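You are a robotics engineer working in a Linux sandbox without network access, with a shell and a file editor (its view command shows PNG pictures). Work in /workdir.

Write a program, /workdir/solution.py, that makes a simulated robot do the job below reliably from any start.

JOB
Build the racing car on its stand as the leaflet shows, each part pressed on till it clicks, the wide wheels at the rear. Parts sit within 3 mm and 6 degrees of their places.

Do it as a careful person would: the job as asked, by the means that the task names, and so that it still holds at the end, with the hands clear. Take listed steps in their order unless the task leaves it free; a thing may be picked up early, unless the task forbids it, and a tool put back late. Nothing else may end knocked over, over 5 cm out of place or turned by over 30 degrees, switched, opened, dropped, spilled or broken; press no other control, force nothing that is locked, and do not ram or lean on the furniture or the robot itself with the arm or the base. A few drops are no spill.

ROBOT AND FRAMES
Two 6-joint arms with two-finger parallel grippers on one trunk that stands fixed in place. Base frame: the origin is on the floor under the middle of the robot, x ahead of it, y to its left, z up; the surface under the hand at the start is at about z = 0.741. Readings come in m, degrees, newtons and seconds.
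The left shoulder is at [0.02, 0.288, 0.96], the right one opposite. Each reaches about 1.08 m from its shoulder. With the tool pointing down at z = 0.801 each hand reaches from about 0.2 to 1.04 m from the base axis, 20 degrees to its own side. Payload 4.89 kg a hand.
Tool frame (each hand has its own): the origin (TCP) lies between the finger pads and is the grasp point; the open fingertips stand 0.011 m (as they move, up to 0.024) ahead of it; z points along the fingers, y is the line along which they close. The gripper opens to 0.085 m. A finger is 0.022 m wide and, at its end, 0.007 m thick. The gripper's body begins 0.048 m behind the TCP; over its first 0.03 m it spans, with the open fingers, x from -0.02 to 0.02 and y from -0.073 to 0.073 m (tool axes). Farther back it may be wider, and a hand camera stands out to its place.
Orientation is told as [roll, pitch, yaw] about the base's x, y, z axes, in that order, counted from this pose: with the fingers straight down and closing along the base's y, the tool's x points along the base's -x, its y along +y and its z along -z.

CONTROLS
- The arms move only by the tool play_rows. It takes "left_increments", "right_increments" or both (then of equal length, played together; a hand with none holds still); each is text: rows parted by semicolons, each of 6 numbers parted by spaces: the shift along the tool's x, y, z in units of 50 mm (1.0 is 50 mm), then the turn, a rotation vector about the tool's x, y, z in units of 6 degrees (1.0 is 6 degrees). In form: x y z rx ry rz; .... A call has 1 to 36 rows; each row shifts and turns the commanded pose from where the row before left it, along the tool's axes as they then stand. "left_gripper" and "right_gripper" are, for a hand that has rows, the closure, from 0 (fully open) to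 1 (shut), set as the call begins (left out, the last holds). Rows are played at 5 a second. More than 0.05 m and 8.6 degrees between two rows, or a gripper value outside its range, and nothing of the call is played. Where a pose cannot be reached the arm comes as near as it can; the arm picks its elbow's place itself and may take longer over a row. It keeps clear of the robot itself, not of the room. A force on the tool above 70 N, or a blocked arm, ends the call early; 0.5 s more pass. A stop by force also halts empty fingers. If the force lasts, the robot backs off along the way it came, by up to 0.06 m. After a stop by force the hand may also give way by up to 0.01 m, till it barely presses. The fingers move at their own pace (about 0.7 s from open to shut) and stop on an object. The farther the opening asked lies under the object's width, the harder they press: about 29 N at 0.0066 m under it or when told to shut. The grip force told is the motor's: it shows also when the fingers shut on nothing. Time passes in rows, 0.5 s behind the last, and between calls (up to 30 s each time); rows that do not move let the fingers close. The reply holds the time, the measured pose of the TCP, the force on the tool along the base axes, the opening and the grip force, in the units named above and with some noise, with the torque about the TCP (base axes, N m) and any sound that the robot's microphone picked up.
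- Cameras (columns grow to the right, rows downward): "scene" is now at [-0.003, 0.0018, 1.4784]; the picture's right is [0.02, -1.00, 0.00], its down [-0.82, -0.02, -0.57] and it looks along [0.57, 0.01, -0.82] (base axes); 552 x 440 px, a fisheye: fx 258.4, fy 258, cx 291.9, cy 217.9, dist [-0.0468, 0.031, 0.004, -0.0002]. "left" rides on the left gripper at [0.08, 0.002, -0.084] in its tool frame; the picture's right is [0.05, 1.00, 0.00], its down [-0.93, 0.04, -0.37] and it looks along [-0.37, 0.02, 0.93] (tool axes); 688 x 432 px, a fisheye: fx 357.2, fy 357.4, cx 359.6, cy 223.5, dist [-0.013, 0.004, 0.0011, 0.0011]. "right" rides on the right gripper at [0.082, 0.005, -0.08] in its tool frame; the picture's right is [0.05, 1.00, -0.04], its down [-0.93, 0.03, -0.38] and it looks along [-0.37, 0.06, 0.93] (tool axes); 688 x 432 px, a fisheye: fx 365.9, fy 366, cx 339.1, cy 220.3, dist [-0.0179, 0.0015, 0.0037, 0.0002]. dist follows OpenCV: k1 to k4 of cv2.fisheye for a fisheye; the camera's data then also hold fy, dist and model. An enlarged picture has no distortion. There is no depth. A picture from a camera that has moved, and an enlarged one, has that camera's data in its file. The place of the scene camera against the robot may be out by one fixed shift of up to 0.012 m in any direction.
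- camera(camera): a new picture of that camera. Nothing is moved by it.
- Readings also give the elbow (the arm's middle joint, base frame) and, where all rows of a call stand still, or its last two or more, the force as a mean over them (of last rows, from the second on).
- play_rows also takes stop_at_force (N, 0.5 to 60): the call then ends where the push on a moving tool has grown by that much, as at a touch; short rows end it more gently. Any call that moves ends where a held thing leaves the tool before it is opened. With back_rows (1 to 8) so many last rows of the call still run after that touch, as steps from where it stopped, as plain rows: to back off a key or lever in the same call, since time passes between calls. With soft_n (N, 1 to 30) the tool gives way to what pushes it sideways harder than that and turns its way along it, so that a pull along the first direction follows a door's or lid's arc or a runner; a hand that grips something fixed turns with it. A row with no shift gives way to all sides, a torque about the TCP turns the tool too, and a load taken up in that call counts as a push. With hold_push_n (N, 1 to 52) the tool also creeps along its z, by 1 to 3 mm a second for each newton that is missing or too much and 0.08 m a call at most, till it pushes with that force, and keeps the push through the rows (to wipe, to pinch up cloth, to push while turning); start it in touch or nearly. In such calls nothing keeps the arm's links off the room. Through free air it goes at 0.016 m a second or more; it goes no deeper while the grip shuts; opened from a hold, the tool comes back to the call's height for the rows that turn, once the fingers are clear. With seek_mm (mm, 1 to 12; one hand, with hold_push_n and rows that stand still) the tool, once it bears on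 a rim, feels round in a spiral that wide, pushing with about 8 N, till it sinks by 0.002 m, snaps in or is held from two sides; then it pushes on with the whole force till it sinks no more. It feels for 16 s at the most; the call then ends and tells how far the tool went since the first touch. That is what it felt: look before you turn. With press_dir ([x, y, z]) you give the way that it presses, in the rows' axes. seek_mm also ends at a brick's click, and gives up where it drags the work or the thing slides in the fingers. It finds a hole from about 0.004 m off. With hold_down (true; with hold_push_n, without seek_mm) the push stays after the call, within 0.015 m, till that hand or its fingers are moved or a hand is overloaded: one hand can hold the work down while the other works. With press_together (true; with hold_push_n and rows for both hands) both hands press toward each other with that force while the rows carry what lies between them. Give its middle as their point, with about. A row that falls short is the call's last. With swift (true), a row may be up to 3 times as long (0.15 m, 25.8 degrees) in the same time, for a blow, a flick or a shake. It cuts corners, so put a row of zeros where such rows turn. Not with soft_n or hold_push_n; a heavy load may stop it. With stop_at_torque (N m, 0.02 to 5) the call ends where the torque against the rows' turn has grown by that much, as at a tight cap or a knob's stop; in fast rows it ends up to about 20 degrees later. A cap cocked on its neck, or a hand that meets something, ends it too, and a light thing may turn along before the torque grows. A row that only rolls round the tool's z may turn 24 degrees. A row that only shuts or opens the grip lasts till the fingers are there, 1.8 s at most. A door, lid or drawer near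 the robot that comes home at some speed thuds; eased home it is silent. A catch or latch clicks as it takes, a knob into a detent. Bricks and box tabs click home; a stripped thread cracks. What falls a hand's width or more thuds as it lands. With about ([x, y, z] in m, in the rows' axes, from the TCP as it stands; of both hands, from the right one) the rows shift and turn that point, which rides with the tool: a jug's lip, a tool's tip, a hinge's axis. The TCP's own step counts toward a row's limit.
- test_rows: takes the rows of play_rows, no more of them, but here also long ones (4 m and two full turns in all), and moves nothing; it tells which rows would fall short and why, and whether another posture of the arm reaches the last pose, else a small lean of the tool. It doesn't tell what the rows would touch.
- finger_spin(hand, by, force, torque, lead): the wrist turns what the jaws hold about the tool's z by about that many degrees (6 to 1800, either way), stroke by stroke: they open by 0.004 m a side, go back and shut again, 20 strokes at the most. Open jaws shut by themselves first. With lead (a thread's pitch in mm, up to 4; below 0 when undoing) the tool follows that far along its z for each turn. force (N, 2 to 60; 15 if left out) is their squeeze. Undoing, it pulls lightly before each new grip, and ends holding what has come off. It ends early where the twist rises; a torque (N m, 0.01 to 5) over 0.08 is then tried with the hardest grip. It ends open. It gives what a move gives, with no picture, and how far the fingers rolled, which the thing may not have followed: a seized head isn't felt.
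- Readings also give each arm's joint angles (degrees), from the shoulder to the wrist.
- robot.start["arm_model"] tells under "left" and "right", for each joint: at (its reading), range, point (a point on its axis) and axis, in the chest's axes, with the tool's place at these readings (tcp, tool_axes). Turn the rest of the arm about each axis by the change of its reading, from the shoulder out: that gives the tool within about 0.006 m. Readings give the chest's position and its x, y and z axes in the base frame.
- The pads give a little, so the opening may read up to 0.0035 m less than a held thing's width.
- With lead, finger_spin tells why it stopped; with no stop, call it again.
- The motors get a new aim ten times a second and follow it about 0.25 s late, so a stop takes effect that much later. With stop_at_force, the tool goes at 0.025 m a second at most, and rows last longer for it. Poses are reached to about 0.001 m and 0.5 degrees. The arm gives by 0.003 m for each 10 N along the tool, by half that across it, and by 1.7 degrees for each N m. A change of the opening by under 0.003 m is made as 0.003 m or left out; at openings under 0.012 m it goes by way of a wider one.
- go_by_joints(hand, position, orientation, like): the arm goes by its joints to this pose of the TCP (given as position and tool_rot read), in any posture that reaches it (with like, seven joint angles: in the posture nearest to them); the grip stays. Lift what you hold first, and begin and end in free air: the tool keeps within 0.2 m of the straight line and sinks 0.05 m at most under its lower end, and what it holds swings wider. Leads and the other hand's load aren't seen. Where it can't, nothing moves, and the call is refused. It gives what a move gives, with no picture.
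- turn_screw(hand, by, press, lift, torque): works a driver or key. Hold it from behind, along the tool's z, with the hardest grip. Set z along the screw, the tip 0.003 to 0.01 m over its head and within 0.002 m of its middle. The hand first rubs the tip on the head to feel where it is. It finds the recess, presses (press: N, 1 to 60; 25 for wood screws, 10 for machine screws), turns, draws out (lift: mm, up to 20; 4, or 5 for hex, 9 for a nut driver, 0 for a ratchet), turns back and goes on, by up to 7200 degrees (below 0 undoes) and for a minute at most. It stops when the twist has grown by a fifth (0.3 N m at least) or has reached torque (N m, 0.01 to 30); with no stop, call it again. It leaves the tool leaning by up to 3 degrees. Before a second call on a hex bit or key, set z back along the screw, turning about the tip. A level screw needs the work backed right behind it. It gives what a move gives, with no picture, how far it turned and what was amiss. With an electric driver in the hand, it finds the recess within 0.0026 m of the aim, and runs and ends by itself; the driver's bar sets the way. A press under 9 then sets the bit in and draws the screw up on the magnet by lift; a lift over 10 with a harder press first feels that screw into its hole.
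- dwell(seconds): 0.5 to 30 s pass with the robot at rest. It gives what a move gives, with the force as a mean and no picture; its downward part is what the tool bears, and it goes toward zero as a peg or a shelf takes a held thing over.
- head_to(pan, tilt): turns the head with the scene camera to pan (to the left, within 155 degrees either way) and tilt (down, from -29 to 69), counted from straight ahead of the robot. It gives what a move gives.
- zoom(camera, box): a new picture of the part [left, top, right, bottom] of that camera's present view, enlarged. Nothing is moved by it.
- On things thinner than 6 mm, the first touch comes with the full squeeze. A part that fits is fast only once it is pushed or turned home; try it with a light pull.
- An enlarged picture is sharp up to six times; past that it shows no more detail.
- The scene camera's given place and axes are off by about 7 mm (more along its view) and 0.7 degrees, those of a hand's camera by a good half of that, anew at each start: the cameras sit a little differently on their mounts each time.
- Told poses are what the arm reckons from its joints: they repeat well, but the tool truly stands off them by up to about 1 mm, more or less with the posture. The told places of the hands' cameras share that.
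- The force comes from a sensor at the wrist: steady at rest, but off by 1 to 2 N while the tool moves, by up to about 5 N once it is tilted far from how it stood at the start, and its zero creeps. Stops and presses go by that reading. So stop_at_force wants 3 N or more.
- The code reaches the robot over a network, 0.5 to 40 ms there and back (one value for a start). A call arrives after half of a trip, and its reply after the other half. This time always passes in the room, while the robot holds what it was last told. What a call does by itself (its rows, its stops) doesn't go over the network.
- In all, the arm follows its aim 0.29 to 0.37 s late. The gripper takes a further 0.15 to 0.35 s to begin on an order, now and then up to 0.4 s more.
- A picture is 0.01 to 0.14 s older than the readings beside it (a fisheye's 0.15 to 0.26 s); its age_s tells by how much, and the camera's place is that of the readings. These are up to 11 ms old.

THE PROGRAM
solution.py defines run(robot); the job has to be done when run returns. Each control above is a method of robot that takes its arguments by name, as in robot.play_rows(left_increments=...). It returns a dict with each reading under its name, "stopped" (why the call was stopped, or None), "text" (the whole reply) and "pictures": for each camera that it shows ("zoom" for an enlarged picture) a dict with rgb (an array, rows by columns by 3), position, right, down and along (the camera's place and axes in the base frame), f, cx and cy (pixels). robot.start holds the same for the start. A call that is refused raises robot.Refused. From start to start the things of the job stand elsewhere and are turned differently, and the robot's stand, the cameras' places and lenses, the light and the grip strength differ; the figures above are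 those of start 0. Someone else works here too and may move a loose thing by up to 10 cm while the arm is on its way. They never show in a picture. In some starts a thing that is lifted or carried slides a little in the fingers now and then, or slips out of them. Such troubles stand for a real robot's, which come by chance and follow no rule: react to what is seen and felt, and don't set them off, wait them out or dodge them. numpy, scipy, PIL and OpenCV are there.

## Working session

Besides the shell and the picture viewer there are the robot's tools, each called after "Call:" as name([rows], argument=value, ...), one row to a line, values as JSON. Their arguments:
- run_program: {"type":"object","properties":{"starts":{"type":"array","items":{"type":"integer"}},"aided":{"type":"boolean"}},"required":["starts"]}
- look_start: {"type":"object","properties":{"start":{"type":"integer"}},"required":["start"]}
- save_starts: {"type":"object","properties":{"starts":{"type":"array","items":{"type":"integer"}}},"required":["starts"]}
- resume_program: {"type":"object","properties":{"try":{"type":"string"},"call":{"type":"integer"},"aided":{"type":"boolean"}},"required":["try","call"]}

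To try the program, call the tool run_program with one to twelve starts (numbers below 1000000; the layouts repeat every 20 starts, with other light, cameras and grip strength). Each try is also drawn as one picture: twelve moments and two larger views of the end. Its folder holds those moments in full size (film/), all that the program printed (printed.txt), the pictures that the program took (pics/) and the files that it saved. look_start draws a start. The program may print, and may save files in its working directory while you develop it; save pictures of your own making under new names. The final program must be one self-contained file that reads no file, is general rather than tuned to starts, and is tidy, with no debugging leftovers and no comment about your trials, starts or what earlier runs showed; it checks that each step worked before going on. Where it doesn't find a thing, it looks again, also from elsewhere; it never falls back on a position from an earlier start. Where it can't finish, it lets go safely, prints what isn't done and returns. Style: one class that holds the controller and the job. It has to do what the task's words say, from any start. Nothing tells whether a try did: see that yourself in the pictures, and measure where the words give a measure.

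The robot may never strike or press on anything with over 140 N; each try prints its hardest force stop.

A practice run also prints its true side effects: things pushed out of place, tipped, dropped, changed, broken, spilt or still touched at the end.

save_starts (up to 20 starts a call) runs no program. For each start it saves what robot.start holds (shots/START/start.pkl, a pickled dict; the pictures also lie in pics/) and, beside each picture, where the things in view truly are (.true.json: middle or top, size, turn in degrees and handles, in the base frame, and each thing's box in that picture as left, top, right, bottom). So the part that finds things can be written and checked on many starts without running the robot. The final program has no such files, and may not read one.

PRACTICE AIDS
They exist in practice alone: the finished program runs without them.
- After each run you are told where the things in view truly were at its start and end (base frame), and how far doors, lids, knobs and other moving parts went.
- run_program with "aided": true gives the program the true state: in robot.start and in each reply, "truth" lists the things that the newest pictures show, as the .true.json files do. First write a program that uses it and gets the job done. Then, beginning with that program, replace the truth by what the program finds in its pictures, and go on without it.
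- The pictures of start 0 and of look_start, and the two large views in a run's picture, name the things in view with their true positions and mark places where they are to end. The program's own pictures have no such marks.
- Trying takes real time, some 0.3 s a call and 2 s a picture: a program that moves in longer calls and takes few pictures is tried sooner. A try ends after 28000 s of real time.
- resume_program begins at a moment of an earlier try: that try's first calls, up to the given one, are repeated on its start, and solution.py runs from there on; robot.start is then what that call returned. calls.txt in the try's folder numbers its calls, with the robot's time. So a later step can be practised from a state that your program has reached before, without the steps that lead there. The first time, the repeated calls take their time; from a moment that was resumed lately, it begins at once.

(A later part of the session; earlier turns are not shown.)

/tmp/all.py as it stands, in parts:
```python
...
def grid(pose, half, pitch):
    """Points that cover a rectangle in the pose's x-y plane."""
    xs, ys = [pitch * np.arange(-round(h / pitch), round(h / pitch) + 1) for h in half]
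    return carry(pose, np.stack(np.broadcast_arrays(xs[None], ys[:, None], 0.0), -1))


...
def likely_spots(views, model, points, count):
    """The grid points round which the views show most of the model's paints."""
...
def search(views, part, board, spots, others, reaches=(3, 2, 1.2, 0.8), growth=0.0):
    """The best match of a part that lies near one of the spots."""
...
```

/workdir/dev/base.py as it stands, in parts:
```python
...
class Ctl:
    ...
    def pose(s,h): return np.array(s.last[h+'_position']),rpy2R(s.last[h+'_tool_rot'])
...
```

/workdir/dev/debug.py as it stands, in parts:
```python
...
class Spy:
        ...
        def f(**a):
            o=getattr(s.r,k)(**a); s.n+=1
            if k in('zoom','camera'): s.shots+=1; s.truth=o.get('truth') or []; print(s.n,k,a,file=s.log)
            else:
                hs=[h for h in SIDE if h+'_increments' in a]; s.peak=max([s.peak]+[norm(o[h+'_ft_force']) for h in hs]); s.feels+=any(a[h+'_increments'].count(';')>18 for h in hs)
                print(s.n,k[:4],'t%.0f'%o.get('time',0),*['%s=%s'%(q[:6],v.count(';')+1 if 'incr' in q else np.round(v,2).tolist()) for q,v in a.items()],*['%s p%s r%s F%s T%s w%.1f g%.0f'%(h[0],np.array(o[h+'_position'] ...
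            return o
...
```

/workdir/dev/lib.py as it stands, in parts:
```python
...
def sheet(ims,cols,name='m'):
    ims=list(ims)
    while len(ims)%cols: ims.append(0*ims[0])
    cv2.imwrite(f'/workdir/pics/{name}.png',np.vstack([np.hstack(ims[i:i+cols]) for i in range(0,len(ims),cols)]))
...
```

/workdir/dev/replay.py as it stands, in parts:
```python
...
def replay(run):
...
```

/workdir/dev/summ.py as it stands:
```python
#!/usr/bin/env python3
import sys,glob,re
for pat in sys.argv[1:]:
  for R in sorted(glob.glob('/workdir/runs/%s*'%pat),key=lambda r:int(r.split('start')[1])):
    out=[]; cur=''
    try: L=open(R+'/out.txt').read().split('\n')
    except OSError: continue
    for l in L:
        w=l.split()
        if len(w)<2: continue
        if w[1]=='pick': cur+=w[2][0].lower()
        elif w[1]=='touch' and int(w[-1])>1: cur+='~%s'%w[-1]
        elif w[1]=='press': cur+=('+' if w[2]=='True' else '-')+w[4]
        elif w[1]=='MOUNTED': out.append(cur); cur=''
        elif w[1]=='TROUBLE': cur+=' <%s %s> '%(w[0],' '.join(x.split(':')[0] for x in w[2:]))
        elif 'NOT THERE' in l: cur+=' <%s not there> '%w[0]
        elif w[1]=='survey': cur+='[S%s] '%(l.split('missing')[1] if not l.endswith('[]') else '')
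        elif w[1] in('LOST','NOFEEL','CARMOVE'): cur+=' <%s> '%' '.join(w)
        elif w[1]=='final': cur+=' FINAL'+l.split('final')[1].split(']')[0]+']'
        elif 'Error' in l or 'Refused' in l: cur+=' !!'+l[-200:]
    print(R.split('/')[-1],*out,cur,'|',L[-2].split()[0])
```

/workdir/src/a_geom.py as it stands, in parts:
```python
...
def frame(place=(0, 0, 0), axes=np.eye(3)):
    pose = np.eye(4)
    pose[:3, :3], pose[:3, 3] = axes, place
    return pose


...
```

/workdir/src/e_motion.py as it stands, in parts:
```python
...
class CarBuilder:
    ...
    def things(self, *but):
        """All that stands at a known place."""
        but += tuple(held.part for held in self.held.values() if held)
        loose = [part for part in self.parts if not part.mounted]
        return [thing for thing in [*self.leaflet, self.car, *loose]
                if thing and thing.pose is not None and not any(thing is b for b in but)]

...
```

Call:
run_program(starts=[2,4,5,7,8,9,10,11,12,13,14,15], aided=true)

```text
start 2: the program did not end by itself; ended at 44 s after 36 calls; force stops 0; side effects: none; picture: runs/023_start2/film.png
truly, at the start (base frame, m): racing car chassis middle [0.685, 0.014, 0.789], turned -171.0 degrees; copper radiator middle [0.73, 0.373, 0.766], turned -102.0 degrees; green nose cowl middle [0.719, 0.203, 0.774], turned -54.0 degrees; tan racing seat middle [0.62, 0.357, 0.782], turned 167.0 degrees; black dashboard middle [0.508, 0.284, 0.771], turned 17.0 degrees; silver roll hoop middle [0.618, 0.284, 0.792], turned 19.0 degrees; racing engine middle [0.808, -0.076, 0.777], turned -111.0 degrees; gold intake block middle [0.796, -0.231, 0.772], turned -133.0 degrees; grey gearbox middle [0.758, -0.338, 0.774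], turned 47.0 degrees; yellow rear wing middle [0.935, -0.287, 0.776], turned 59.0 degrees; front racing wheel middle [0.559, 0.221, 0.785], turned 86.0 degrees; front racing wheel middle [0.562, 0.119, 0.785], turned 14.0 degrees; rear racing wheel middle [0.595, -0.09, 0.788], turned 100.0 degrees; rear racing wheel middle [0.604, -0.189, 0.788], turned 101.0 degrees
truly, at the end (base frame, m): racing car chassis middle [0.685, 0.014, 0.789], turned -171.0 degrees; copper radiator middle [0.73, 0.373, 0.766], turned -102.0 degrees; green nose cowl middle [0.719, 0.203, 0.774], turned -54.0 degrees; tan racing seat middle [0.62, 0.357, 0.782], turned 167.0 degrees; black dashboard middle [0.508, 0.284, 0.771], turned 17.0 degrees; silver roll hoop middle [0.618, 0.284, 0.792], turned 19.0 degrees; racing engine middle [0.808, -0.076, 0.777], turned -111.0 degrees; gold intake block middle [0.796, -0.231, 0.772], turned -133.0 degrees; grey gearbox middle [0.758, -0.338, 0.774], turned 47.0 degrees; yellow rear wing middle [0.935, -0.287, 0.776], turned 59.0 degrees; front racing wheel middle [0.559, 0.221, 0.785], turned 86.0 degrees; front racing wheel middle [0.562, 0.119, 0.785], turned 14.0 degrees; rear racing wheel middle [0.595, -0.09, 0.788], turned 100.0 degrees; rear racing wheel middle [0.604, -0.189, 0.788], turned 101.0 degrees; blue project board middle [0.706, 0.034, 0.758], turned -80.0 degrees; blue lead middle [0.38, 0.707, 0.786]

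start 4: the program did not end by itself; ended at 43 s after 36 calls; force stops 0; side effects: none; picture: runs/023_start4/film.png
truly, at the start (base frame, m): racing car chassis middle [0.762, -0.154, 0.772], turned 66.0 degrees; copper radiator middle [0.804, 0.093, 0.749], turned -167.0 degrees; green nose cowl middle [0.836, 0.204, 0.757], turned -123.0 degrees; tan racing seat middle [0.902, 0.15, 0.765], turned -90.0 degrees; black dashboard middle [0.596, 0.108, 0.742], turned 13.0 degrees; silver roll hoop middle [0.752, 0.194, 0.775], turned -135.0 degrees; racing engine middle [0.803, -0.347, 0.761], turned -85.0 degrees; gold intake block middle [0.751, -0.444, 0.755], turned 157.0 degrees; grey gearbox middle [0.633, -0.357, 0.757], turned 46.0 degrees; yellow rear wing middle [0.829, -0.443, 0.76], turned 152.0 degrees; front racing wheel middle [0.68, 0.118, 0.768], turned -35.0 degrees; front racing wheel middle [0.664, 0.013, 0.768], turned 78.0 degrees; rear racing wheel middle [0.597, -0.197, 0.771], turned 77.0 degrees; rear racing wheel middle [0.573, -0.297, 0.771], turned 77.0 degrees; blue project board middle [0.742, -0.12, 0.741], turned -103.0 degrees
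truly, at the end (base frame, m): racing car chassis middle [0.762, -0.154, 0.772], turned 66.0 degrees; copper radiator middle [0.804, 0.093, 0.749], turned -167.0 degrees; green nose cowl middle [0.836, 0.204, 0.757], turned -123.0 degrees; tan racing seat middle [0.902, 0.15, 0.765], turned -90.0 degrees; black dashboard middle [0.596, 0.108, 0.742], turned 13.0 degrees; silver roll hoop middle [0.752, 0.194, 0.775], turned -135.0 degrees; racing engine middle [0.803, -0.347, 0.761], turned -85.0 degrees; gold intake block middle [0.751, -0.444, 0.755], turned 157.0 degrees; grey gearbox middle [0.633, -0.357, 0.757], turned 46.0 degrees; yellow rear wing middle [0.829, -0.443, 0.76], turned 152.0 degrees; front racing wheel middle [0.68, 0.118, 0.768], turned -35.0 degrees; front racing wheel middle [0.664, 0.013, 0.768], turned 78.0 degrees; rear racing wheel middle [0.597, -0.197, 0.771], turned 77.0 degrees; rear racing wheel middle [0.573, -0.297, 0.771], turned 77.0 degrees; blue project board middle [0.742, -0.12, 0.741], turned -103.0 degrees

start 5: the program did not end by itself; ended at 44 s after 36 calls; force stops 0; side effects: none; picture: runs/023_start5/film.png
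truly, at the start (base frame, m): racing car chassis middle [0.741, -0.094, 0.781], turned -117.0 degrees; copper radiator middle [0.862, 0.183, 0.759], turned 54.0 degrees; green nose cowl middle [0.911, 0.092, 0.766], turned 78.0 degrees; tan racing seat middle [0.792, 0.149, 0.774], turned -27.0 degrees; black dashboard middle [0.608, -0.087, 0.763], turned -22.0 degrees; silver roll hoop middle [0.731, 0.209, 0.784], turned -46.0 degrees; racing engine middle [0.805, -0.258, 0.77], turned 18.0 degrees; gold intake block middle [0.752, -0.349, 0.764], turned -116.0 degrees; grey gearbox middle [0.698, -0.274, 0.766], turned -79.0 degrees; yellow rear wing middle [0.801, -0.495, 0.769], turned -139.0 degrees; front racing wheel middle [0.65, 0.129, 0.777], turned 79.0 degrees; front racing wheel middle [0.632, 0.031, 0.777], turned 79.0 degrees; rear racing wheel middle [0.59, -0.175, 0.78], turned 79.0 degrees; rear racing wheel middle [0.572, -0.274, 0.78], turned 79.0 degrees; blue project board middle [0.73, -0.094, 0.751], turned -101.0 degrees
truly, at the end (base frame, m): racing car chassis middle [0.741, -0.094, 0.781], turned -117.0 degrees; copper radiator middle [0.862, 0.183, 0.759], turned 54.0 degrees; green nose cowl middle [0.911, 0.092, 0.766], turned 78.0 degrees; tan racing seat middle [0.792, 0.149, 0.774], turned -27.0 degrees; black dashboard middle [0.608, -0.087, 0.763], turned -22.0 degrees; silver roll hoop middle [0.731, 0.209, 0.784], turned -46.0 degrees; racing engine middle [0.805, -0.258, 0.77], turned 18.0 degrees; gold intake block middle [0.752, -0.349, 0.764], turned -116.0 degrees; grey gearbox middle [0.698, -0.274, 0.766], turned -79.0 degrees; yellow rear wing middle [0.801, -0.495, 0.769], turned -139.0 degrees; front racing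 wheel middle [0.65, 0.129, 0.777], turned 79.0 degrees; front racing wheel middle [0.632, 0.031, 0.777], turned 79.0 degrees; rear racing wheel middle [0.59, -0.175, 0.78], turned 79.0 degrees; rear racing wheel middle [0.572, -0.274, 0.78], turned 79.0 degrees; blue project board middle [0.73, -0.094, 0.751], turned -101.0 degrees

start 7: the program ran to its end; ended at 341 s after 150 calls; force stops 0; side effects: none; picture: runs/023_start7/film.png
truly, at the start (base frame, m): racing car chassis middle [0.728, 0.014, 0.779], turned 46.0 degrees; copper radiator middle [0.732, 0.175, 0.759], turned 72.0 degrees; green nose cowl middle [0.748, 0.277, 0.765], turned -42.0 degrees; tan racing seat middle [0.869, 0.225, 0.773], turned 123.0 degrees; black dashboard middle [0.499, -0.104, 0.757], turned 178.0 degrees; silver roll hoop middle [0.631, 0.233, 0.782], turned 32.0 degrees; racing engine middle [0.791, -0.223, 0.768], turned 124.0 degrees; gold intake block middle [0.829, -0.389, 0.763], turned -60.0 degrees; grey gearbox middle [0.695, -0.192, 0.765], turned 77.0 degrees; yellow rear wing middle [0.663, -0.249, 0.767], turned 101.0 degrees; front racing wheel middle [0.58, 0.182, 0.775], turned -15.0 degrees; front racing wheel middle [0.563, 0.075, 0.775], turned -159.0 degrees; rear racing wheel middle [0.565, -0.131, 0.778], turned 95.0 degrees; rear racing wheel middle [0.556, -0.23, 0.778], turned 88.0 degrees; blue project board middle [0.689, -0.031, 0.749], turned -92.0 degrees
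truly, at the end (base frame, m): racing car chassis middle [0.729, 0.014, 0.779], turned 46.0 degrees; copper radiator middle [0.652, -0.066, 0.793], turned 46.0 degrees; green nose cowl middle [0.748, 0.277, 0.765], turned -42.0 degrees; tan racing seat middle [0.736, 0.021, 0.807], turned 47.0 degrees; black dashboard middle [0.522, -0.136, 0.762], turned 166.0 degrees; silver roll hoop middle [0.631, 0.233, 0.782], turned 32.0 degrees; racing engine middle [0.791, -0.223, 0.768], turned 124.0 degrees; gold intake block middle [0.829, -0.389, 0.763], turned -60.0 degrees; grey gearbox middle [0.695, -0.192, 0.765], turned 77.0 degrees; yellow rear wing middle [0.663, -0.249, 0.767], turned 101.0 degrees; front racing wheel middle [0.58, 0.182, 0.775], turned -15.0 degrees; front racing wheel middle [0.563, 0.075, 0.775], turned -159.0 degrees; rear racing wheel middle [0.565, -0.131, 0.778], turned 95.0 degrees; rear racing wheel middle [0.556, -0.23, 0.778], turned 88.0 degrees
dashboard: it slipped out of the fingers
exception

start 8: the program did not end by itself; ended at 42 s after 36 calls; force stops 0; side effects: none; picture: runs/023_start8/film.png
truly, at the start (base frame, m): racing car chassis middle [0.706, -0.134, 0.778], turned -102.0 degrees; copper radiator middle [0.711, 0.101, 0.755], turned -159.0 degrees; green nose cowl middle [0.849, 0.169, 0.763], turned -39.0 degrees; tan racing seat middle [0.734, 0.222, 0.771], turned 135.0 degrees; black dashboard middle [0.6, 0.162, 0.76], turned 25.0 degrees; silver roll hoop middle [0.66, 0.142, 0.781], turned 161.0 degrees; racing engine middle [0.805, -0.253, 0.767], turned 107.0 degrees; gold intake block middle [0.714, -0.52, 0.761], turned 140.0 degrees; grey gearbox middle [0.864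, -0.416, 0.751], turned -18.0 degrees; yellow rear wing middle [0.714, -0.456, 0.766], turned -59.0 degrees; front racing wheel middle [0.602, 0.088, 0.774], turned -82.0 degrees; front racing wheel middle [0.594, -0.014, 0.774], turned 85.0 degrees; rear racing wheel middle [0.572, -0.232, 0.777], turned 84.0 degrees; rear racing wheel middle [0.562, -0.336, 0.777], turned 84.0 degrees; blue project board middle [0.701, -0.136, 0.747], turned -96.0 degrees
truly, at the end (base frame, m): racing car chassis middle [0.706, -0.134, 0.778], turned -102.0 degrees; copper radiator middle [0.711, 0.101, 0.755], turned -159.0 degrees; green nose cowl middle [0.849, 0.169, 0.763], turned -39.0 degrees; tan racing seat middle [0.734, 0.222, 0.771], turned 135.0 degrees; black dashboard middle [0.6, 0.162, 0.76], turned 25.0 degrees; silver roll hoop middle [0.66, 0.142, 0.781], turned 161.0 degrees; racing engine middle [0.805, -0.253, 0.767], turned 107.0 degrees; gold intake block middle [0.714, -0.52, 0.761], turned 140.0 degrees; grey gearbox middle [0.864, -0.416, 0.751], turned -18.0 degrees; yellow rear wing middle [0.714, -0.456, 0.766], turned -59.0 degrees; front racing wheel middle [0.602, 0.088, 0.774], turned -82.0 degrees; front racing wheel middle [0.594, -0.014, 0.774], turned 85.0 degrees; rear racing wheel middle [0.572, -0.232, 0.777], turned 84.0 degrees; rear racing wheel middle [0.562, -0.336, 0.777], turned 84.0 degrees; blue project board middle [0.701, -0.136, 0.747], turned -96.0 degrees; blue lead middle [0.642, 0.576, 0.756]

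start 9: the program ran to its end; ended at 258 s after 113 calls; force stops 0; side effects: none; picture: runs/023_start9/film.png
truly, at the start (base frame, m): racing car chassis middle [0.811, -0.16, 0.771], turned -103.0 degrees; copper radiator middle [0.827, 0.13, 0.75], turned -119.0 degrees; green nose cowl middle [0.858, 0.019, 0.757], turned 162.0 degrees; tan racing seat middle [0.971, 0.094, 0.765], turned 24.0 degrees; black dashboard middle [0.679, 0.209, 0.754], turned -31.0 degrees; silver roll hoop middle [0.757, 0.099, 0.774], turned 162.0 degrees; racing engine middle [0.905, -0.215, 0.76], turned -19.0 degrees; gold intake block middle [0.874, -0.453, 0.755], turned 13.0 degrees; grey gearbox middle [0.748, -0.358, 0.757], turned 3.0 degrees; yellow rear wing middle [0.832, -0.568, 0.76], turned -34.0 degrees; front racing wheel middle [0.685, 0.063, 0.767], turned 79.0 degrees; front racing wheel middle [0.667, -0.04, 0.767], turned 13.0 degrees; rear racing wheel middle [0.655, -0.251, 0.77], turned 83.0 degrees; rear racing wheel middle [0.647, -0.353, 0.77], turned 80.0 degrees; blue project board middle [0.786, -0.159, 0.742], turned -96.0 degrees
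truly, at the end (base frame, m): racing car chassis middle [0.81, -0.16, 0.771], turned -103.0 degrees; copper radiator middle [0.834, -0.057, 0.785], turned 77.0 degrees; green nose cowl middle [0.858, 0.019, 0.757], turned 162.0 degrees; tan racing seat middle [0.97, 0.099, 0.765], turned 27.0 degrees; black dashboard middle [0.679, 0.209, 0.754], turned -31.0 degrees; silver roll hoop middle [0.757, 0.099, 0.774], turned 162.0 degrees; racing engine middle [0.905, -0.215, 0.76], turned -19.0 degrees; gold intake block middle [0.874, -0.453, 0.755], turned 13.0 degrees; grey gearbox middle [0.748, -0.358, 0.757], turned 3.0 degrees; yellow rear wing middle [0.832, -0.568, 0.76], turned -34.0 degrees; front racing wheel middle [0.685, 0.063, 0.767], turned 79.0 degrees; front racing wheel middle [0.667, -0.04, 0.767], turned 13.0 degrees; rear racing wheel middle [0.655, -0.251, 0.77], turned 83.0 degrees; rear racing wheel middle [0.647, -0.353, 0.77], turned 80.0 degrees; blue lead middle [0.671, 0.571, 0.783]
seat: it slipped out of the fingers
exception

start 10: the program did not end by itself; ended at 41 s after 36 calls; force stops 0; side effects: none; picture: runs/023_start10/film.png
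truly, at the start (base frame, m): racing car chassis middle [0.764, 0.007, 0.788], turned 84.0 degrees; copper radiator middle [0.754, 0.229, 0.767], turned -144.0 degrees; green nose cowl middle [0.81, 0.389, 0.774], turned 156.0 degrees; tan racing seat middle [0.905, 0.347, 0.776], turned 88.0 degrees; black dashboard middle [0.561, 0.28, 0.771], turned 73.0 degrees; silver roll hoop middle [0.658, 0.293, 0.791], turned -79.0 degrees; racing engine middle [0.884, -0.065, 0.778], turned -21.0 degrees; gold intake block middle [0.965, -0.245, 0.772], turned -2.0 degrees; grey gearbox middle [0.983, -0.197, 0.774], turned -107.0 degrees; yellow rear wing middle [0.89, -0.303, 0.777], turned 5.0 degrees; front racing wheel middle [0.598, 0.228, 0.784], turned -87.0 degrees; front racing wheel middle [0.635, 0.145, 0.784], turned 99.0 degrees; rear racing wheel middle [0.661, -0.07, 0.787], turned -79.0 degrees; rear racing wheel middle [0.679, -0.167, 0.787], turned 101.0 degrees; blue project board middle [0.764, 0.054, 0.759], turned -79.0 degrees
truly, at the end (base frame, m): racing car chassis middle [0.764, 0.007, 0.788], turned 84.0 degrees; copper radiator middle [0.754, 0.229, 0.767], turned -144.0 degrees; green nose cowl middle [0.81, 0.389, 0.774], turned 156.0 degrees; tan racing seat middle [0.905, 0.347, 0.776], turned 88.0 degrees; black dashboard middle [0.561, 0.28, 0.771], turned 73.0 degrees; silver roll hoop middle [0.658, 0.293, 0.791], turned -79.0 degrees; racing engine middle [0.884, -0.065, 0.778], turned -21.0 degrees; gold intake block middle [0.965, -0.245, 0.772], turned -2.0 degrees; grey gearbox middle [0.983, -0.197, 0.774], turned -107.0 degrees; yellow rear wing middle [0.89, -0.303, 0.777], turned 5.0 degrees; front racing wheel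 middle [0.598, 0.228, 0.784], turned -87.0 degrees; front racing wheel middle [0.635, 0.145, 0.784], turned 99.0 degrees; rear racing wheel middle [0.661, -0.07, 0.787], turned -79.0 degrees; rear racing wheel middle [0.679, -0.167, 0.787], turned 101.0 degrees; blue project board middle [0.764, 0.054, 0.759], turned -79.0 degrees; blue lead middle [0.454, 0.695, 0.804]

start 11: the program did not end by itself; ended at 43 s after 36 calls; force stops 0; side effects: none; picture: runs/023_start11/film.png
truly, at the start (base frame, m): racing car chassis middle [0.706, -0.103, 0.789], turned 93.0 degrees; copper radiator middle [0.788, 0.198, 0.766], turned -52.0 degrees; green nose cowl middle [0.737, 0.097, 0.774], turned -113.0 degrees; tan racing seat middle [0.882, 0.172, 0.782], turned -138.0 degrees; black dashboard middle [0.556, 0.083, 0.766], turned 174.0 degrees; silver roll hoop middle [0.703, 0.173, 0.792], turned 66.0 degrees; racing engine middle [0.82, -0.283, 0.778], turned 62.0 degrees; gold intake block middle [0.704, -0.475, 0.772], turned -27.0 degrees; grey gearbox middle [0.824, -0.511, 0.774], turned 132.0 degrees; yellow rear wing middle [0.68, -0.285, 0.777], turned 104.0 degrees; front racing wheel middle [0.62, 0.089, 0.785], turned -103.0 degrees; front racing wheel middle [0.619, -0.013, 0.785], turned 89.0 degrees; rear racing wheel middle [0.583, -0.216, 0.788], turned -92.0 degrees; rear racing wheel middle [0.572, -0.315, 0.788], turned 84.0 degrees
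truly, at the end (base frame, m): racing car chassis middle [0.706, -0.103, 0.789], turned 93.0 degrees; copper radiator middle [0.788, 0.198, 0.766], turned -52.0 degrees; green nose cowl middle [0.737, 0.097, 0.774], turned -113.0 degrees; tan racing seat middle [0.882, 0.172, 0.782], turned -138.0 degrees; black dashboard middle [0.556, 0.083, 0.766], turned 174.0 degrees; silver roll hoop middle [0.703, 0.173, 0.792], turned 66.0 degrees; racing engine middle [0.82, -0.283, 0.778], turned 62.0 degrees; gold intake block middle [0.704, -0.475, 0.772], turned -27.0 degrees; grey gearbox middle [0.824, -0.511, 0.774], turned 132.0 degrees; yellow rear wing middle [0.68, -0.285, 0.777], turned 104.0 degrees; front racing wheel middle [0.62, 0.089, 0.785], turned -103.0 degrees; front racing wheel middle [0.619, -0.013, 0.785], turned 89.0 degrees; rear racing wheel middle [0.583, -0.216, 0.788], turned -92.0 degrees; rear racing wheel middle [0.572, -0.315, 0.788], turned 84.0 degrees; blue project board middle [0.711, -0.126, 0.759], turned -96.0 degrees

start 12: the program ran to its end; ended at 1366 s after 570 calls; force stops 0; side effects: none; picture: runs/023_start12/film.png
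truly, at the start (base frame, m): racing car chassis middle [0.725, -0.048, 0.772], turned -110.0 degrees; copper radiator middle [0.898, 0.223, 0.75], turned -29.0 degrees; green nose cowl middle [0.838, 0.185, 0.758], turned -141.0 degrees; tan racing seat middle [0.759, 0.271, 0.765], turned 12.0 degrees; black dashboard middle [0.482, 0.007, 0.743], turned -88.0 degrees; silver roll hoop middle [0.663, 0.251, 0.775], turned 29.0 degrees; racing engine middle [0.817, -0.261, 0.761], turned -62.0 degrees; gold intake block middle [0.851, -0.357, 0.751], turned -151.0 degrees; grey gearbox middle [0.721, -0.419, 0.758], turned 50.0 degrees; yellow rear wing middle [0.645, -0.378, 0.76], turned 163.0 degrees; front racing wheel middle [0.61, 0.174, 0.768], turned -26.0 degrees; front racing wheel middle [0.591, 0.065, 0.768], turned -113.0 degrees; rear racing wheel middle [0.57, -0.149, 0.771], turned 92.0 degrees; rear racing wheel middle [0.554, -0.25, 0.771], turned 84.0 degrees; blue project board middle [0.698, -0.054, 0.743], turned -96.0 degrees
truly, at the end (base frame, m): racing car chassis middle [0.726, -0.051, 0.772], turned -111.0 degrees; copper radiator middle [0.764, 0.048, 0.785], turned 69.0 degrees; green nose cowl middle [0.758, 0.032, 0.791], turned -111.0 degrees; tan racing seat middle [0.722, -0.061, 0.799], turned -111.0 degrees; black dashboard middle [0.738, -0.02, 0.794], turned -111.0 degrees; silver roll hoop middle [0.712, -0.089, 0.808], turned -111.0 degrees; racing engine middle [0.701, -0.118, 0.795], turned 69.0 degrees; gold intake block middle [0.701, -0.118, 0.816], turned -112.0 degrees; grey gearbox middle [0.685, -0.158, 0.791], turned -110.0 degrees; yellow rear wing middle [0.683, -0.163, 0.819], turned -111.0 degrees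; front racing wheel middle [0.805, 0.003, 0.784], turned 69.0 degrees; front racing wheel middle [0.703, 0.042, 0.784], turned -111.0 degrees; rear racing wheel middle [0.637, -0.122, 0.784], turned -111.0 degrees; rear racing wheel middle [0.745, -0.164, 0.784], turned 69.0 degrees
The car is built.

start 13: the program ran to its end; ended at 565 s after 218 calls; force stops 0; side effects: none; picture: runs/023_start13/film.png
truly, at the start (base frame, m): racing car chassis middle [0.694, -0.069, 0.78], turned 62.0 degrees; copper radiator middle [0.663, 0.148, 0.758], turned 107.0 degrees; green nose cowl middle [0.784, 0.201, 0.766], turned 72.0 degrees; tan racing seat middle [0.707, 0.239, 0.774], turned 58.0 degrees; black dashboard middle [0.556, -0.076, 0.763], turned 177.0 degrees; silver roll hoop middle [0.601, 0.191, 0.783], turned 155.0 degrees; racing engine middle [0.821, -0.281, 0.769], turned -160.0 degrees; gold intake block middle [0.661, -0.448, 0.764], turned 73.0 degrees; grey gearbox middle [0.766, -0.485, 0.766], turned -167.0 degrees; yellow rear wing middle [0.659, -0.277, 0.769], turned -89.0 degrees; front racing wheel middle [0.547, 0.099, 0.776], turned -19.0 degrees; front racing wheel middle [0.54, 0.003, 0.776], turned -13.0 degrees; rear racing wheel middle [0.561, -0.215, 0.779], turned 82.0 degrees; rear racing wheel middle [0.568, -0.315, 0.779], turned 81.0 degrees; blue project board middle [0.673, -0.106, 0.751], turned -88.0 degrees
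truly, at the end (base frame, m): racing car chassis middle [0.694, -0.069, 0.78], turned 62.0 degrees; copper radiator middle [0.663, 0.148, 0.758], turned 107.0 degrees; green nose cowl middle [0.784, 0.201, 0.766], turned 72.0 degrees; tan racing seat middle [0.707, 0.239, 0.774], turned 58.0 degrees; black dashboard middle [0.556, -0.076, 0.763], turned 177.0 degrees; silver roll hoop middle [0.601, 0.191, 0.783], turned 155.0 degrees; racing engine middle [0.821, -0.281, 0.769], turned -160.0 degrees; gold intake block middle [0.661, -0.448, 0.764], turned 73.0 degrees; grey gearbox middle [0.766, -0.485, 0.766], turned -167.0 degrees; yellow rear wing middle [0.659, -0.277, 0.769], turned -89.0 degrees; front racing wheel middle [0.547, 0.099, 0.776], turned -19.0 degrees; front racing wheel middle [0.54, 0.003, 0.776], turned -13.0 degrees; rear racing wheel middle [0.565, -0.425, 0.78], turned 135.0 degrees; rear racing wheel middle [0.621, -0.376, 0.779], turned 135.0 degrees; blue lead middle [0.531, 0.625, 0.755]
radiator: the hand met something
radiator: it is no longer where it lay
radiator: the fingers did not close on it as meant
radiator: the fingers did not close on it as meant
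exception

start 14: the program ran to its end; ended at 1392 s after 557 calls; force stops 0; side effects: none; picture: runs/023_start14/film.png
truly, at the start (base frame, m): racing car chassis middle [0.73, -0.107, 0.785], turned -89.0 degrees; copper radiator middle [0.897, 0.202, 0.762], turned -33.0 degrees; green nose cowl middle [0.73, 0.097, 0.77], turned 133.0 degrees; tan racing seat middle [0.765, 0.213, 0.778], turned -169.0 degrees; black dashboard middle [0.562, -0.118, 0.767], turned -176.0 degrees; silver roll hoop middle [0.689, 0.201, 0.788], turned -120.0 degrees; racing engine middle [0.82, -0.277, 0.773], turned -171.0 degrees; gold intake block middle [0.671, -0.485, 0.768], turned -66.0 degrees; grey gearbox middle [0.682, -0.287, 0.77], turned 173.0 degrees; yellow rear wing middle [0.844, -0.421, 0.77], turned -25.0 degrees; front racing wheel middle [0.614, 0.116, 0.78], turned 71.0 degrees; front racing wheel middle [0.601, 0.016, 0.78], turned 82.0 degrees; rear racing wheel middle [0.569, -0.193, 0.783], turned 82.0 degrees; rear racing wheel middle [0.556, -0.293, 0.783], turned 82.0 degrees; blue project board middle [0.705, -0.105, 0.754], turned -98.0 degrees
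truly, at the end (base frame, m): racing car chassis middle [0.73, -0.107, 0.785], turned -89.0 degrees; copper radiator middle [0.728, 0.005, 0.799], turned -89.0 degrees; green nose cowl middle [0.728, -0.012, 0.805], turned -89.0 degrees; tan racing seat middle [0.73, -0.118, 0.813], turned -89.0 degrees; black dashboard middle [0.729, -0.072, 0.808], turned -89.0 degrees; silver roll hoop middle [0.731, -0.15, 0.823], turned 91.0 degrees; racing engine middle [0.732, -0.182, 0.809], turned -88.0 degrees; gold intake block middle [0.732, -0.182, 0.831], turned 91.0 degrees; grey gearbox middle [0.733, -0.227, 0.805], turned -89.0 degrees; yellow rear wing middle [0.733, -0.234, 0.835], turned -89.0 degrees; front racing wheel middle [0.786, -0.023, 0.797], turned 91.0 degrees; front racing wheel middle [0.67, -0.025, 0.797], turned -89.0 degrees; rear racing wheel middle [0.671, -0.212, 0.797], turned -89.0 degrees; rear racing wheel middle [0.793, -0.209, 0.797], turned 91.0 degrees; blue lead middle [0.592, 0.621, 0.801]
The car is built.

start 15: the simulator could not run this start; take another
```

```bash
cd /workdir; python3 dev/summ.py 023; for s in 2 4; do ls runs/023_start$s; cat runs/023_start$s/printed.txt runs/023_start$s/out.txt; tail -3 runs/023_start$s/calls.txt | cut -c1-200; done; grep -h "snap" runs/023_start{7,9,12,13,14}/out.txt | grep "#4[0-9] "; grep -h snap runs/023_start{12,14}/out.txt | tail -1; free -g; nproc
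```

```text
calls.txt
film
film.png
log.txt
out.txt
pics
printed.txt
solution.py
34 43.7 s play_rows
35 43.8 s zoom
36 43.8 s zoom
calls.txt
film
film.png
log.txt
out.txt
pics
printed.txt
solution.py
34 42.8 s play_rows
35 42.8 s zoom
36 42.8 s zoom
#43 snap t66 cpu41
#42 snap t66 cpu35
#42 snap t60 cpu36
#42 snap t63 cpu61
#42 snap t64 cpu41
#547 snap t1364 cpu141
               total        used        free      shared  buff/cache   available
Mem:               3           0           3           0           0           3
Swap:              0           0           0
2Traceback (most recent call last):
  File "/workdir/dev/summ.py", line 21, in <module>
    print(R.split('/')[-1],*out,cur,'|',L[-2].split()[0])
                                        ~^^^^
IndexError: list index out of range
```

```bash
cd /workdir && tail -7 runs/023_start7/out.txt | cut -c1-200; grep -E "^14[3-8] " runs/023_start7/log.txt | cut -c1-330; echo; tail -5 runs/023_start9/out.txt | cut -c1-200;  grep -E "^1(0[7-9]|1[01]) " runs/023_start9/log.txt | cut -c1-330; echo; cut -c1-170 runs/023_start13/out.txt
```

```text
#131 MOUNTED seat
#131 snap t289 cpu52
#139 inspect dashboard [ 499. -105.  756.] up [ 0.92  0.13 -0.38] moved 1.2 1 [0.1 0.6 0.7] m0.87
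#139 pick dashboard right w31.7+8 tip [ 4.   1.2 15.8] z [-0.71 -0.71  0.  ] x [ 0.7 -0.7  0. ] slant 43 45
#146   held w31.6 fix [ 0.02 -0.41  0.    0.05  0.08  0.09] match 0.77
#148 TROUBLE put_down:1788 go:1319 travel:1306 check_hold:1230 it slipped out of the fingers
#150 build_in:2193 build_in:2056 advance:2179 advance:2024 locate:1536 inspect:2153 carry:47 TypeError("'NoneType' object is not subscriptable")
143 play t329 right_=12 stop_a=8 r p[497.4 -87.  774.1] r[-27.5  34.   52.6] F[-0.3  1.2  1.2] T[-0.01 -0.08  0.02] w40.0 g0  
144 play t330 right_=3 stop_a=8 r p[497.2 -88.1 774.3] r[-27.5  34.   52.6] F[-0.2  1.2  1.5] T[ 0.02 -0.06  0.01] w40.0 g0  
145 play t332 right_=5 right_=0.75 r p[497.2 -88.1 774.3] r[-27.5  34.   52.6] F[-0.3  1.4  1.8] T[ 0.02 -0.07  0.01] w31.6 g41  
146 play t334 right_=4 r p[497.1 -88.  787.8] r[-27.5  34.   52.6] F[-0.2  1.8  0.7] T[-0.11 -0.06 -0.02] w31.6 g41  
147 play t336 right_=6 r p[497.1 -88.4 864.9] r[-27.5  34.   52.6] F[-0.1  1.3  0.9] T[-0.05 -0.08 -0.02] w31.6 g40  
148 play t337 right_=17 r p[ 506.  -160.   864.6] r[-24.9  12.9  54.8] F[0.  0.1 1.4] T[ 0.07  0.01 -0.01] w22.0 g0 stopped in row 5 (right hand): the held thing left the tool 

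#103 inspect seat [971.  94. 764.] up [0. 0. 1.] moved 0.7 0 [-0.3  0.1  1.4] m0.82
#103 pick seat left w37.1+14 tip [17.1  0.  28.7] z [ 0.5   0.   -0.87] x [-0.9  0.  -0.5] slant 30 30
#110   held w34.9 fix [ 0.47 -0.08 -0.04 -0.05  0.01  0.02] match 0.88
#111 TROUBLE mount:1910 <genexpr>:1910 line_up:2171 line_up:1849 come_over:1833 go:1319 travel:1306 check_hold:1230 it slipped out of the fingers
#113 build_in:2193 build_in:2056 advance:2179 advance:2024 locate:1536 inspect:2153 carry:47 TypeError("'NoneType' object is not subscriptable")
107 play t246 left_i=10 stop_a=8 l p[976.4  95.5 791.8] r[  0.  -30.   23.9] F[-0.7  0.6  0.2] T[-0.09 -0.08  0.  ] w51.1 g0  
108 play t247 left_i=3 stop_a=8 l p[976.4  96.5 791.8] r[  0.  -30.   23.9] F[-0.3 -0.2 -0.1] T[ 0.02 -0.06  0.05] w51.1 g0  
109 play t249 left_i=6 left_g=0.68 l p[976.4  96.5 791.9] r[  0.  -30.   23.9] F[-0.2  0.6  0.5] T[-0.08 -0.02  0.01] w37.1 g29  
110 play t251 left_i=4 l p[976.4  96.6 806.1] r[  0.  -30.   23.9] F[-0.2  0.   0.5] T[-0.04 -0.05  0.01] w34.9 g23  
111 play t252 left_i=5 l p[976.1  97.5 810.6] r[  0.  -30.   23.9] F[-0.5  0.2 -0.2] T[-0.01 -0.09  0.  ] w27.4 g0 stopped in row 1 (left hand): the held thing left the tool 

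#42 survey scale 0.9499 car [693.01 -69.03 753.14  62.52] bumps 499 missing []
#42 snap t63 cpu61
#48 inspect radiator [ 547. -197.  757.] up [0. 0. 1.] moved 1.4 179 [115.8 345.3   0.6] m0.36
#48 pick radiator right w11.4+8 tip [ 0.  -9.8 10.6] z [ 0.    0.5  -0.87] x [ 0.  -0.9 -0.5] slant 30 30
#54 TROUBLE pick:2157 pick:1771 settle:1219 the hand met something
#62 inspect radiator [ 549. -197.  758.] up [0. 0. 1.] moved 2.9 1 [114.2 345.2   0.3] m0.35
#62 pick rear wheel right w53.1+14 tip [-10.1   0.    0. ] z [-1.  0.  0.] x [ 0.  0. -1.] slant 1 0
#69   held w52.7 fix [ 0.11  0.07  1.08  0.07 -0.46 -0.01] match 0.57
#73   sight [ 0.26 -0.01  0.28  0.02  0.23 -0.07] m [0.6  0.59 0.6  0.22 0.59]
#84 inspect radiator [ 549. -197.  757.] up [0. 0. 1.] moved 0.5 0 [113.8 345.    0.7] m0.31
#84 pick radiator right w24.7+14 tip [0.  0.  6.2] z [ 0.  0. -1.] x [-1.  0.  0.] slant 0 0
#87 TROUBLE pick:2157 pick:1768 it is no longer where it lay
#114 survey scale 0.9499 car [692.91 -69.32 753.14  62.49] bumps 499 missing []
#120 inspect radiator [ 553. -334.  759.] up [0. 0. 1.] moved 1.7 2 [110.  482.1  -1.3] m0.31
#120 pick radiator right w11.4+8 tip [ 0.  -9.3 11.3] z [ 0.    0.26 -0.97] x [ 0.  -1.  -0.3] slant 15 15
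#128 TROUBLE pick:2157 pick:1776 the fingers did not close on it as meant
#136 inspect radiator [ 553. -334.  759.] up [0. 0. 1.] moved 0.6 1 [109.8 482.1  -0.9] m0.33
#136 pick radiator right w11.4+8 tip [ 0.  -9.3 11.3] z [ 0.    0.26 -0.97] x [ 0.  -1.  -0.3] slant 15 15
#144 TROUBLE pick:2157 pick:1776 the fingers did not close on it as meant
#172 survey scale 0.9499 car [692.76 -69.32 753.14  62.5 ] bumps 451 missing []
#178 inspect radiator NOT THERE [ 551. -334.  758.] m0.23
#190 inspect radiator [ 552. -297.  758.] up [0. 0. 1.] moved 1.9 179 [110.7 445.4   0.1] m0.34
#190 pick rear wheel right w53.1+14 tip [-8.6  0.   0. ] z [-1.  0.  0.] x [ 0.  0. -1.] slant 7 0
#198   held w53.6 fix [ 0.07  0.17  0.8  -0.69 -0.44  0.  ] match 0.65
#202   sight [ 0.4   0.44  0.42 -0.06  0.37 -0.36] m [0.57 0.57 0.34 0.25 0.57]
#213 inspect radiator [ 555. -296.  756.] up [0.99 0.   0.11] moved 3.6 84 [108.  443.9   2.1] m0.32
#213 pick radiator right w24.7+14 tip [6.7 0.  7.3] z [-0.5   0.   -0.87] x [ 0.9  0.  -0.5] slant 54 30
#216 TROUBLE pick:2157 pick:1768 it is no longer where it lay
#218 build_in:2193 build_in:2056 advance:2182 ValueError('enough')
```

```bash
cd /workdir && python3 - <<'E'
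import cv2,glob,numpy as np
F=sorted(glob.glob('runs/023_start13/v*_in_*'))
ims=[cv2.resize(cv2.imread(f),(660,220)) for f in F][:8]
while len(ims)%2: ims.append(0*ims[0])
cv2.imwrite('pics/m.png',np.vstack([np.hstack(ims[i:i+2]) for i in range(0,len(ims),2)])); print([f[-24:] for f in F])
E
```

```text
['13/v0048_in_radiator.jpg', '13/v0062_in_radiator.jpg', '13/v0084_in_radiator.jpg', '13/v0120_in_radiator.jpg', '13/v0136_in_radiator.jpg', '13/v0178_in_radiator.jpg', '13/v0190_in_radiator.jpg', '13/v0213_in_radiator.jpg']
```

View /workdir/pics/m.png

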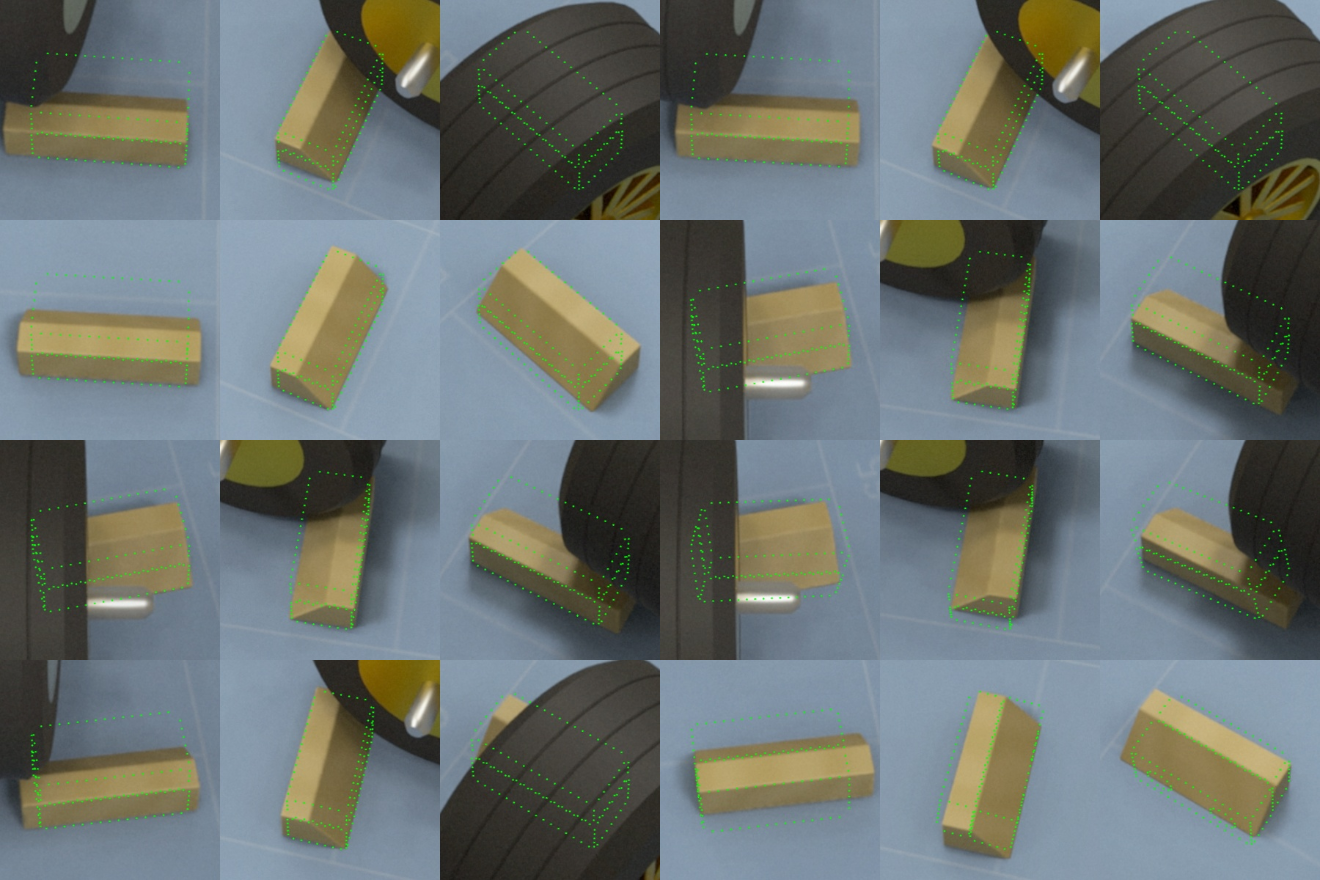

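```bash
cd /workdir && python3 - <<'E'
import glob,re,collections
M=collections.defaultdict(list);H=collections.defaultdict(list);S=collections.defaultdict(list);W=collections.defaultdict(list)
for f in glob.glob('runs/02[23]_*/out.txt'):
    if '023_start13' in f: continue
    for l in open(f):
        m=re.match(r'#\d+ inspect ([a-z ]+) \[.* m([\d.]+)$',l)
        if m: M[m[1]].append(float(m[2]))
        m=re.match(r'#\d+ pick ([a-z ]+) (left|right) w([\d.]+)',l)
        if m: n=m[1]; w=float(m[3])
        if ' held ' in l: H[n].append(float(l.split()[-1])); W[n].append(round(float(l.split()[2][1:])-w,1))
        if ' sight ' in l: S[n].append(max(map(float,l.split('m [')[1][:-2].split())))
for n in M: print(n,'inspect',sorted(M[n])[:4],'pick',sorted(H[n])[:3],'sight',sorted(S[n])[:6],'dw',sorted(W[n])[:3],sorted(W[n])[-2:])
E
grep -E "^#(3[6-9][0-9]|59[0-9]|6[0-2][0-9]) " runs/023_start15/out.txt | cut -c1-170; cat > /tmp/t.py <<'E'
import sys; sys.path.insert(0,'/workdir/dev')
from replay import *
d=replay('023_start13'); V=d.V[2:18]; p=d.parts[0]; p.pose=None
S=likely_spots(V,p.model,grid(d.board.pose@frame(12*Z),d.board.half+130,4),30)
for s in S: t=time.time(); print(s[:2].round(),'%.2f'%search(V,p,d.board,[s],d.things()).merit,end='; ')
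print(time.time()-t)
F=sorted(glob.glob('/workdir/runs/023_start15/v0[67]*_si_rear*'))
sheet([cv2.resize(cv2.imread(f),(400,400)) for f in F[:4]],4)
E
python3 /tmp/t.py
```

```text
radiator inspect [0.46, 0.49, 0.5, 0.53] pick [0.47, 0.6, 0.65] sight [0.0, 0.57, 0.6, 0.62, 0.64, 0.65] dw [-0.3, -0.3, -0.3] [0.2, 0.2]
seat inspect [0.67, 0.67, 0.7, 0.76] pick [0.63, 0.71, 0.77] sight [0.66, 0.66, 0.67, 0.68, 0.7, 0.71] dw [-2.2, -0.3, -0.2] [0.1, 0.1]
dashboard inspect [0.66, 0.79, 0.8, 0.81] pick [0.59, 0.61, 0.62] sight [0.58, 0.58, 0.59, 0.59, 0.59, 0.61] dw [-0.4, -0.4, -0.3] [0.1, 0.1]
engine inspect [0.7, 0.72, 0.73, 0.77] pick [0.59, 0.6, 0.61] sight [0.48, 0.49, 0.56, 0.61, 0.62, 0.64] dw [-0.5, -0.4, -0.2] [0.0, 0.1]
hoop inspect [0.51, 0.54, 0.55, 0.59] pick [0.49, 0.49, 0.54] sight [0.56, 0.57, 0.58, 0.59, 0.59, 0.6] dw [-0.6, -0.2, -0.1] [0.2, 0.5]
intake inspect [0.52, 0.55, 0.65, 0.66] pick [0.66, 0.67, 0.69] sight [0.47, 0.51, 0.54, 0.57, 0.58, 0.59] dw [-0.2, 0.0, 0.0] [0.5, 0.5]
gearbox inspect [0.76, 0.8, 0.8, 0.83] pick [0.58, 0.63, 0.64] sight [0.51, 0.54, 0.58, 0.58, 0.58, 0.6] dw [-0.2, -0.2, -0.1] [0.0, 0.2]
wing inspect [0.52, 0.57, 0.59, 0.61] pick [0.55, 0.59, 0.62] sight [0.6, 0.62, 0.64, 0.67, 0.67, 0.69] dw [-0.2, -0.2, -0.2] [0.2, 0.2]
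nose inspect [0.68, 0.71, 0.78, 0.8] pick [0.59, 0.59, 0.67] sight [0.62, 0.67, 0.68, 0.7, 0.7, 0.71] dw [-1.0, -0.2, 0.1] [0.3, 0.4]
rear wheel inspect [0.84, 0.9, 0.9, 0.91] pick [0.44, 0.56, 0.65] sight [0.0, 0.0, 0.0, 0.0, 0.53, 0.53] dw [-0.5, -0.5, -0.5] [-0.3, -0.3]
front wheel inspect [0.88, 0.89, 0.91, 0.91] pick [0.61, 0.65, 0.67] sight [0.59, 0.59, 0.6, 0.6, 0.64, 0.64] dw [-0.6, -0.4, -0.4] [-0.2, -0.2]
#360 inspect wing [ 909. -338.  768.] up [1.  0.  0.1] moved 0.4 1 [-1.  -1.   0.6] m0.68
#360 pick wing right w9.7+14 tip [11.6  0.  11.9] z [-0.71  0.   -0.71] x [-0.7  0.   0.7] slant 40 45
#367   held w9.5 fix [ 0.25 -0.74 -0.23  0.01 -0.67  0.15] match 0.67
#371   sight [ 2.   -0.2   0.59 -0.01 -1.51  0.11] m [0.71 0.76 0.57 0.51 0.76]
#382 inspect wing [ 809. -349.  775.] up [0. 0. 1.] moved 1.1 1 [-1.1 -0.8  0.5] m0.67
#382 pick wing right w32.7+14 tip [-0.4  3.8 31.2] z [ 0.    0.26 -0.97] x [0.  1.  0.3] slant 15 15
#388   held w32.8 fix [-0.54  0.32  0.01 -0.03  0.03 -0.17] match 0.85
#388 TROUBLE mount:1910 <genexpr>:1910 line_up:2171 line_up:1849 come_over:1827 its seat is out of reach with this grip
#391   sight [0.18 0.28 0.22 0.14 0.19 0.7 ] m [0.77 0.77 0.39 0.37 0.77]
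#592 inspect rear wheel [ 659. -223.  780.] up [1. 0. 0.] moved 1.2 6 [-1.  -0.8  0.4] m0.92
#592 pick rear wheel right w54.1+14 tip [-8.3 -2.2  7. ] z [-0.97 -0.26  0.  ] x [ 0.  0. -1.] slant 0 15
#598   held w53.6 fix [-0.04  0.56  0.04  0.02 -0.17  0.  ] match 0.66
#602   car [-2.44  0.03  0.68 -0.37] m0.50 len3069
#606   sight [ 0.03  0.23  0.11 -0.13  0.12 -0.28] m [0.8  0.8  0.78 0.25 0.36]
#606   car [ 0.69  0.63  0.22 -0.31] m0.57 len418
#610   car [0. 0. 0. 0.] m0.64 len190
#613   sight [0. 0. 0. 0. 0. 0.] m [0. 0. 0. 0. 0.]
#613 TROUBLE mount:1910 <genexpr>:1910 line_up:2171 line_up:1863 car_in_sight:1845 it sits askew in the fingers
#620   sight [ 0.13 -0.27  0.18 -0.16  0.01  0.13] m [0.76 0.76 0.73 0.29 0.76]
[ 839. -293.] 0.10; [886.  85.] 0.39; [541. 118.] 0.39; [ 552. -338.] 0.40; [897. 122.] 0.29; [ 819. -301.] 0.07; [494.  88.] 0.11; [ 547. -302.] 0.47; [494.  68.] 0.02; [546. -26.] 0.26; [493. 116.] 0.01; [495.  40.] 0.08; [492. 136.] -0.07; [742.  80.] -0.24; [ 973. -252.] 0.20; [534.  74.] 0.27; [498. -44.] 0.04; [491. 184.] 0.01; [491. 156.] 0.03; [ 842. -268.] 0.02; [490. 204.] 0.06; [540.  18.] 0.30; [910.  90.] 0.43; [ 544. -234.] 0.41; [496.  20.] 0.11; [ 953. -253.] 0.07; [ 501. -124.] 0.11; [497. -24.] 0.11; [488. 248.] -0.03; [ 506. -280.] 0.09; 0.3491814136505127
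```

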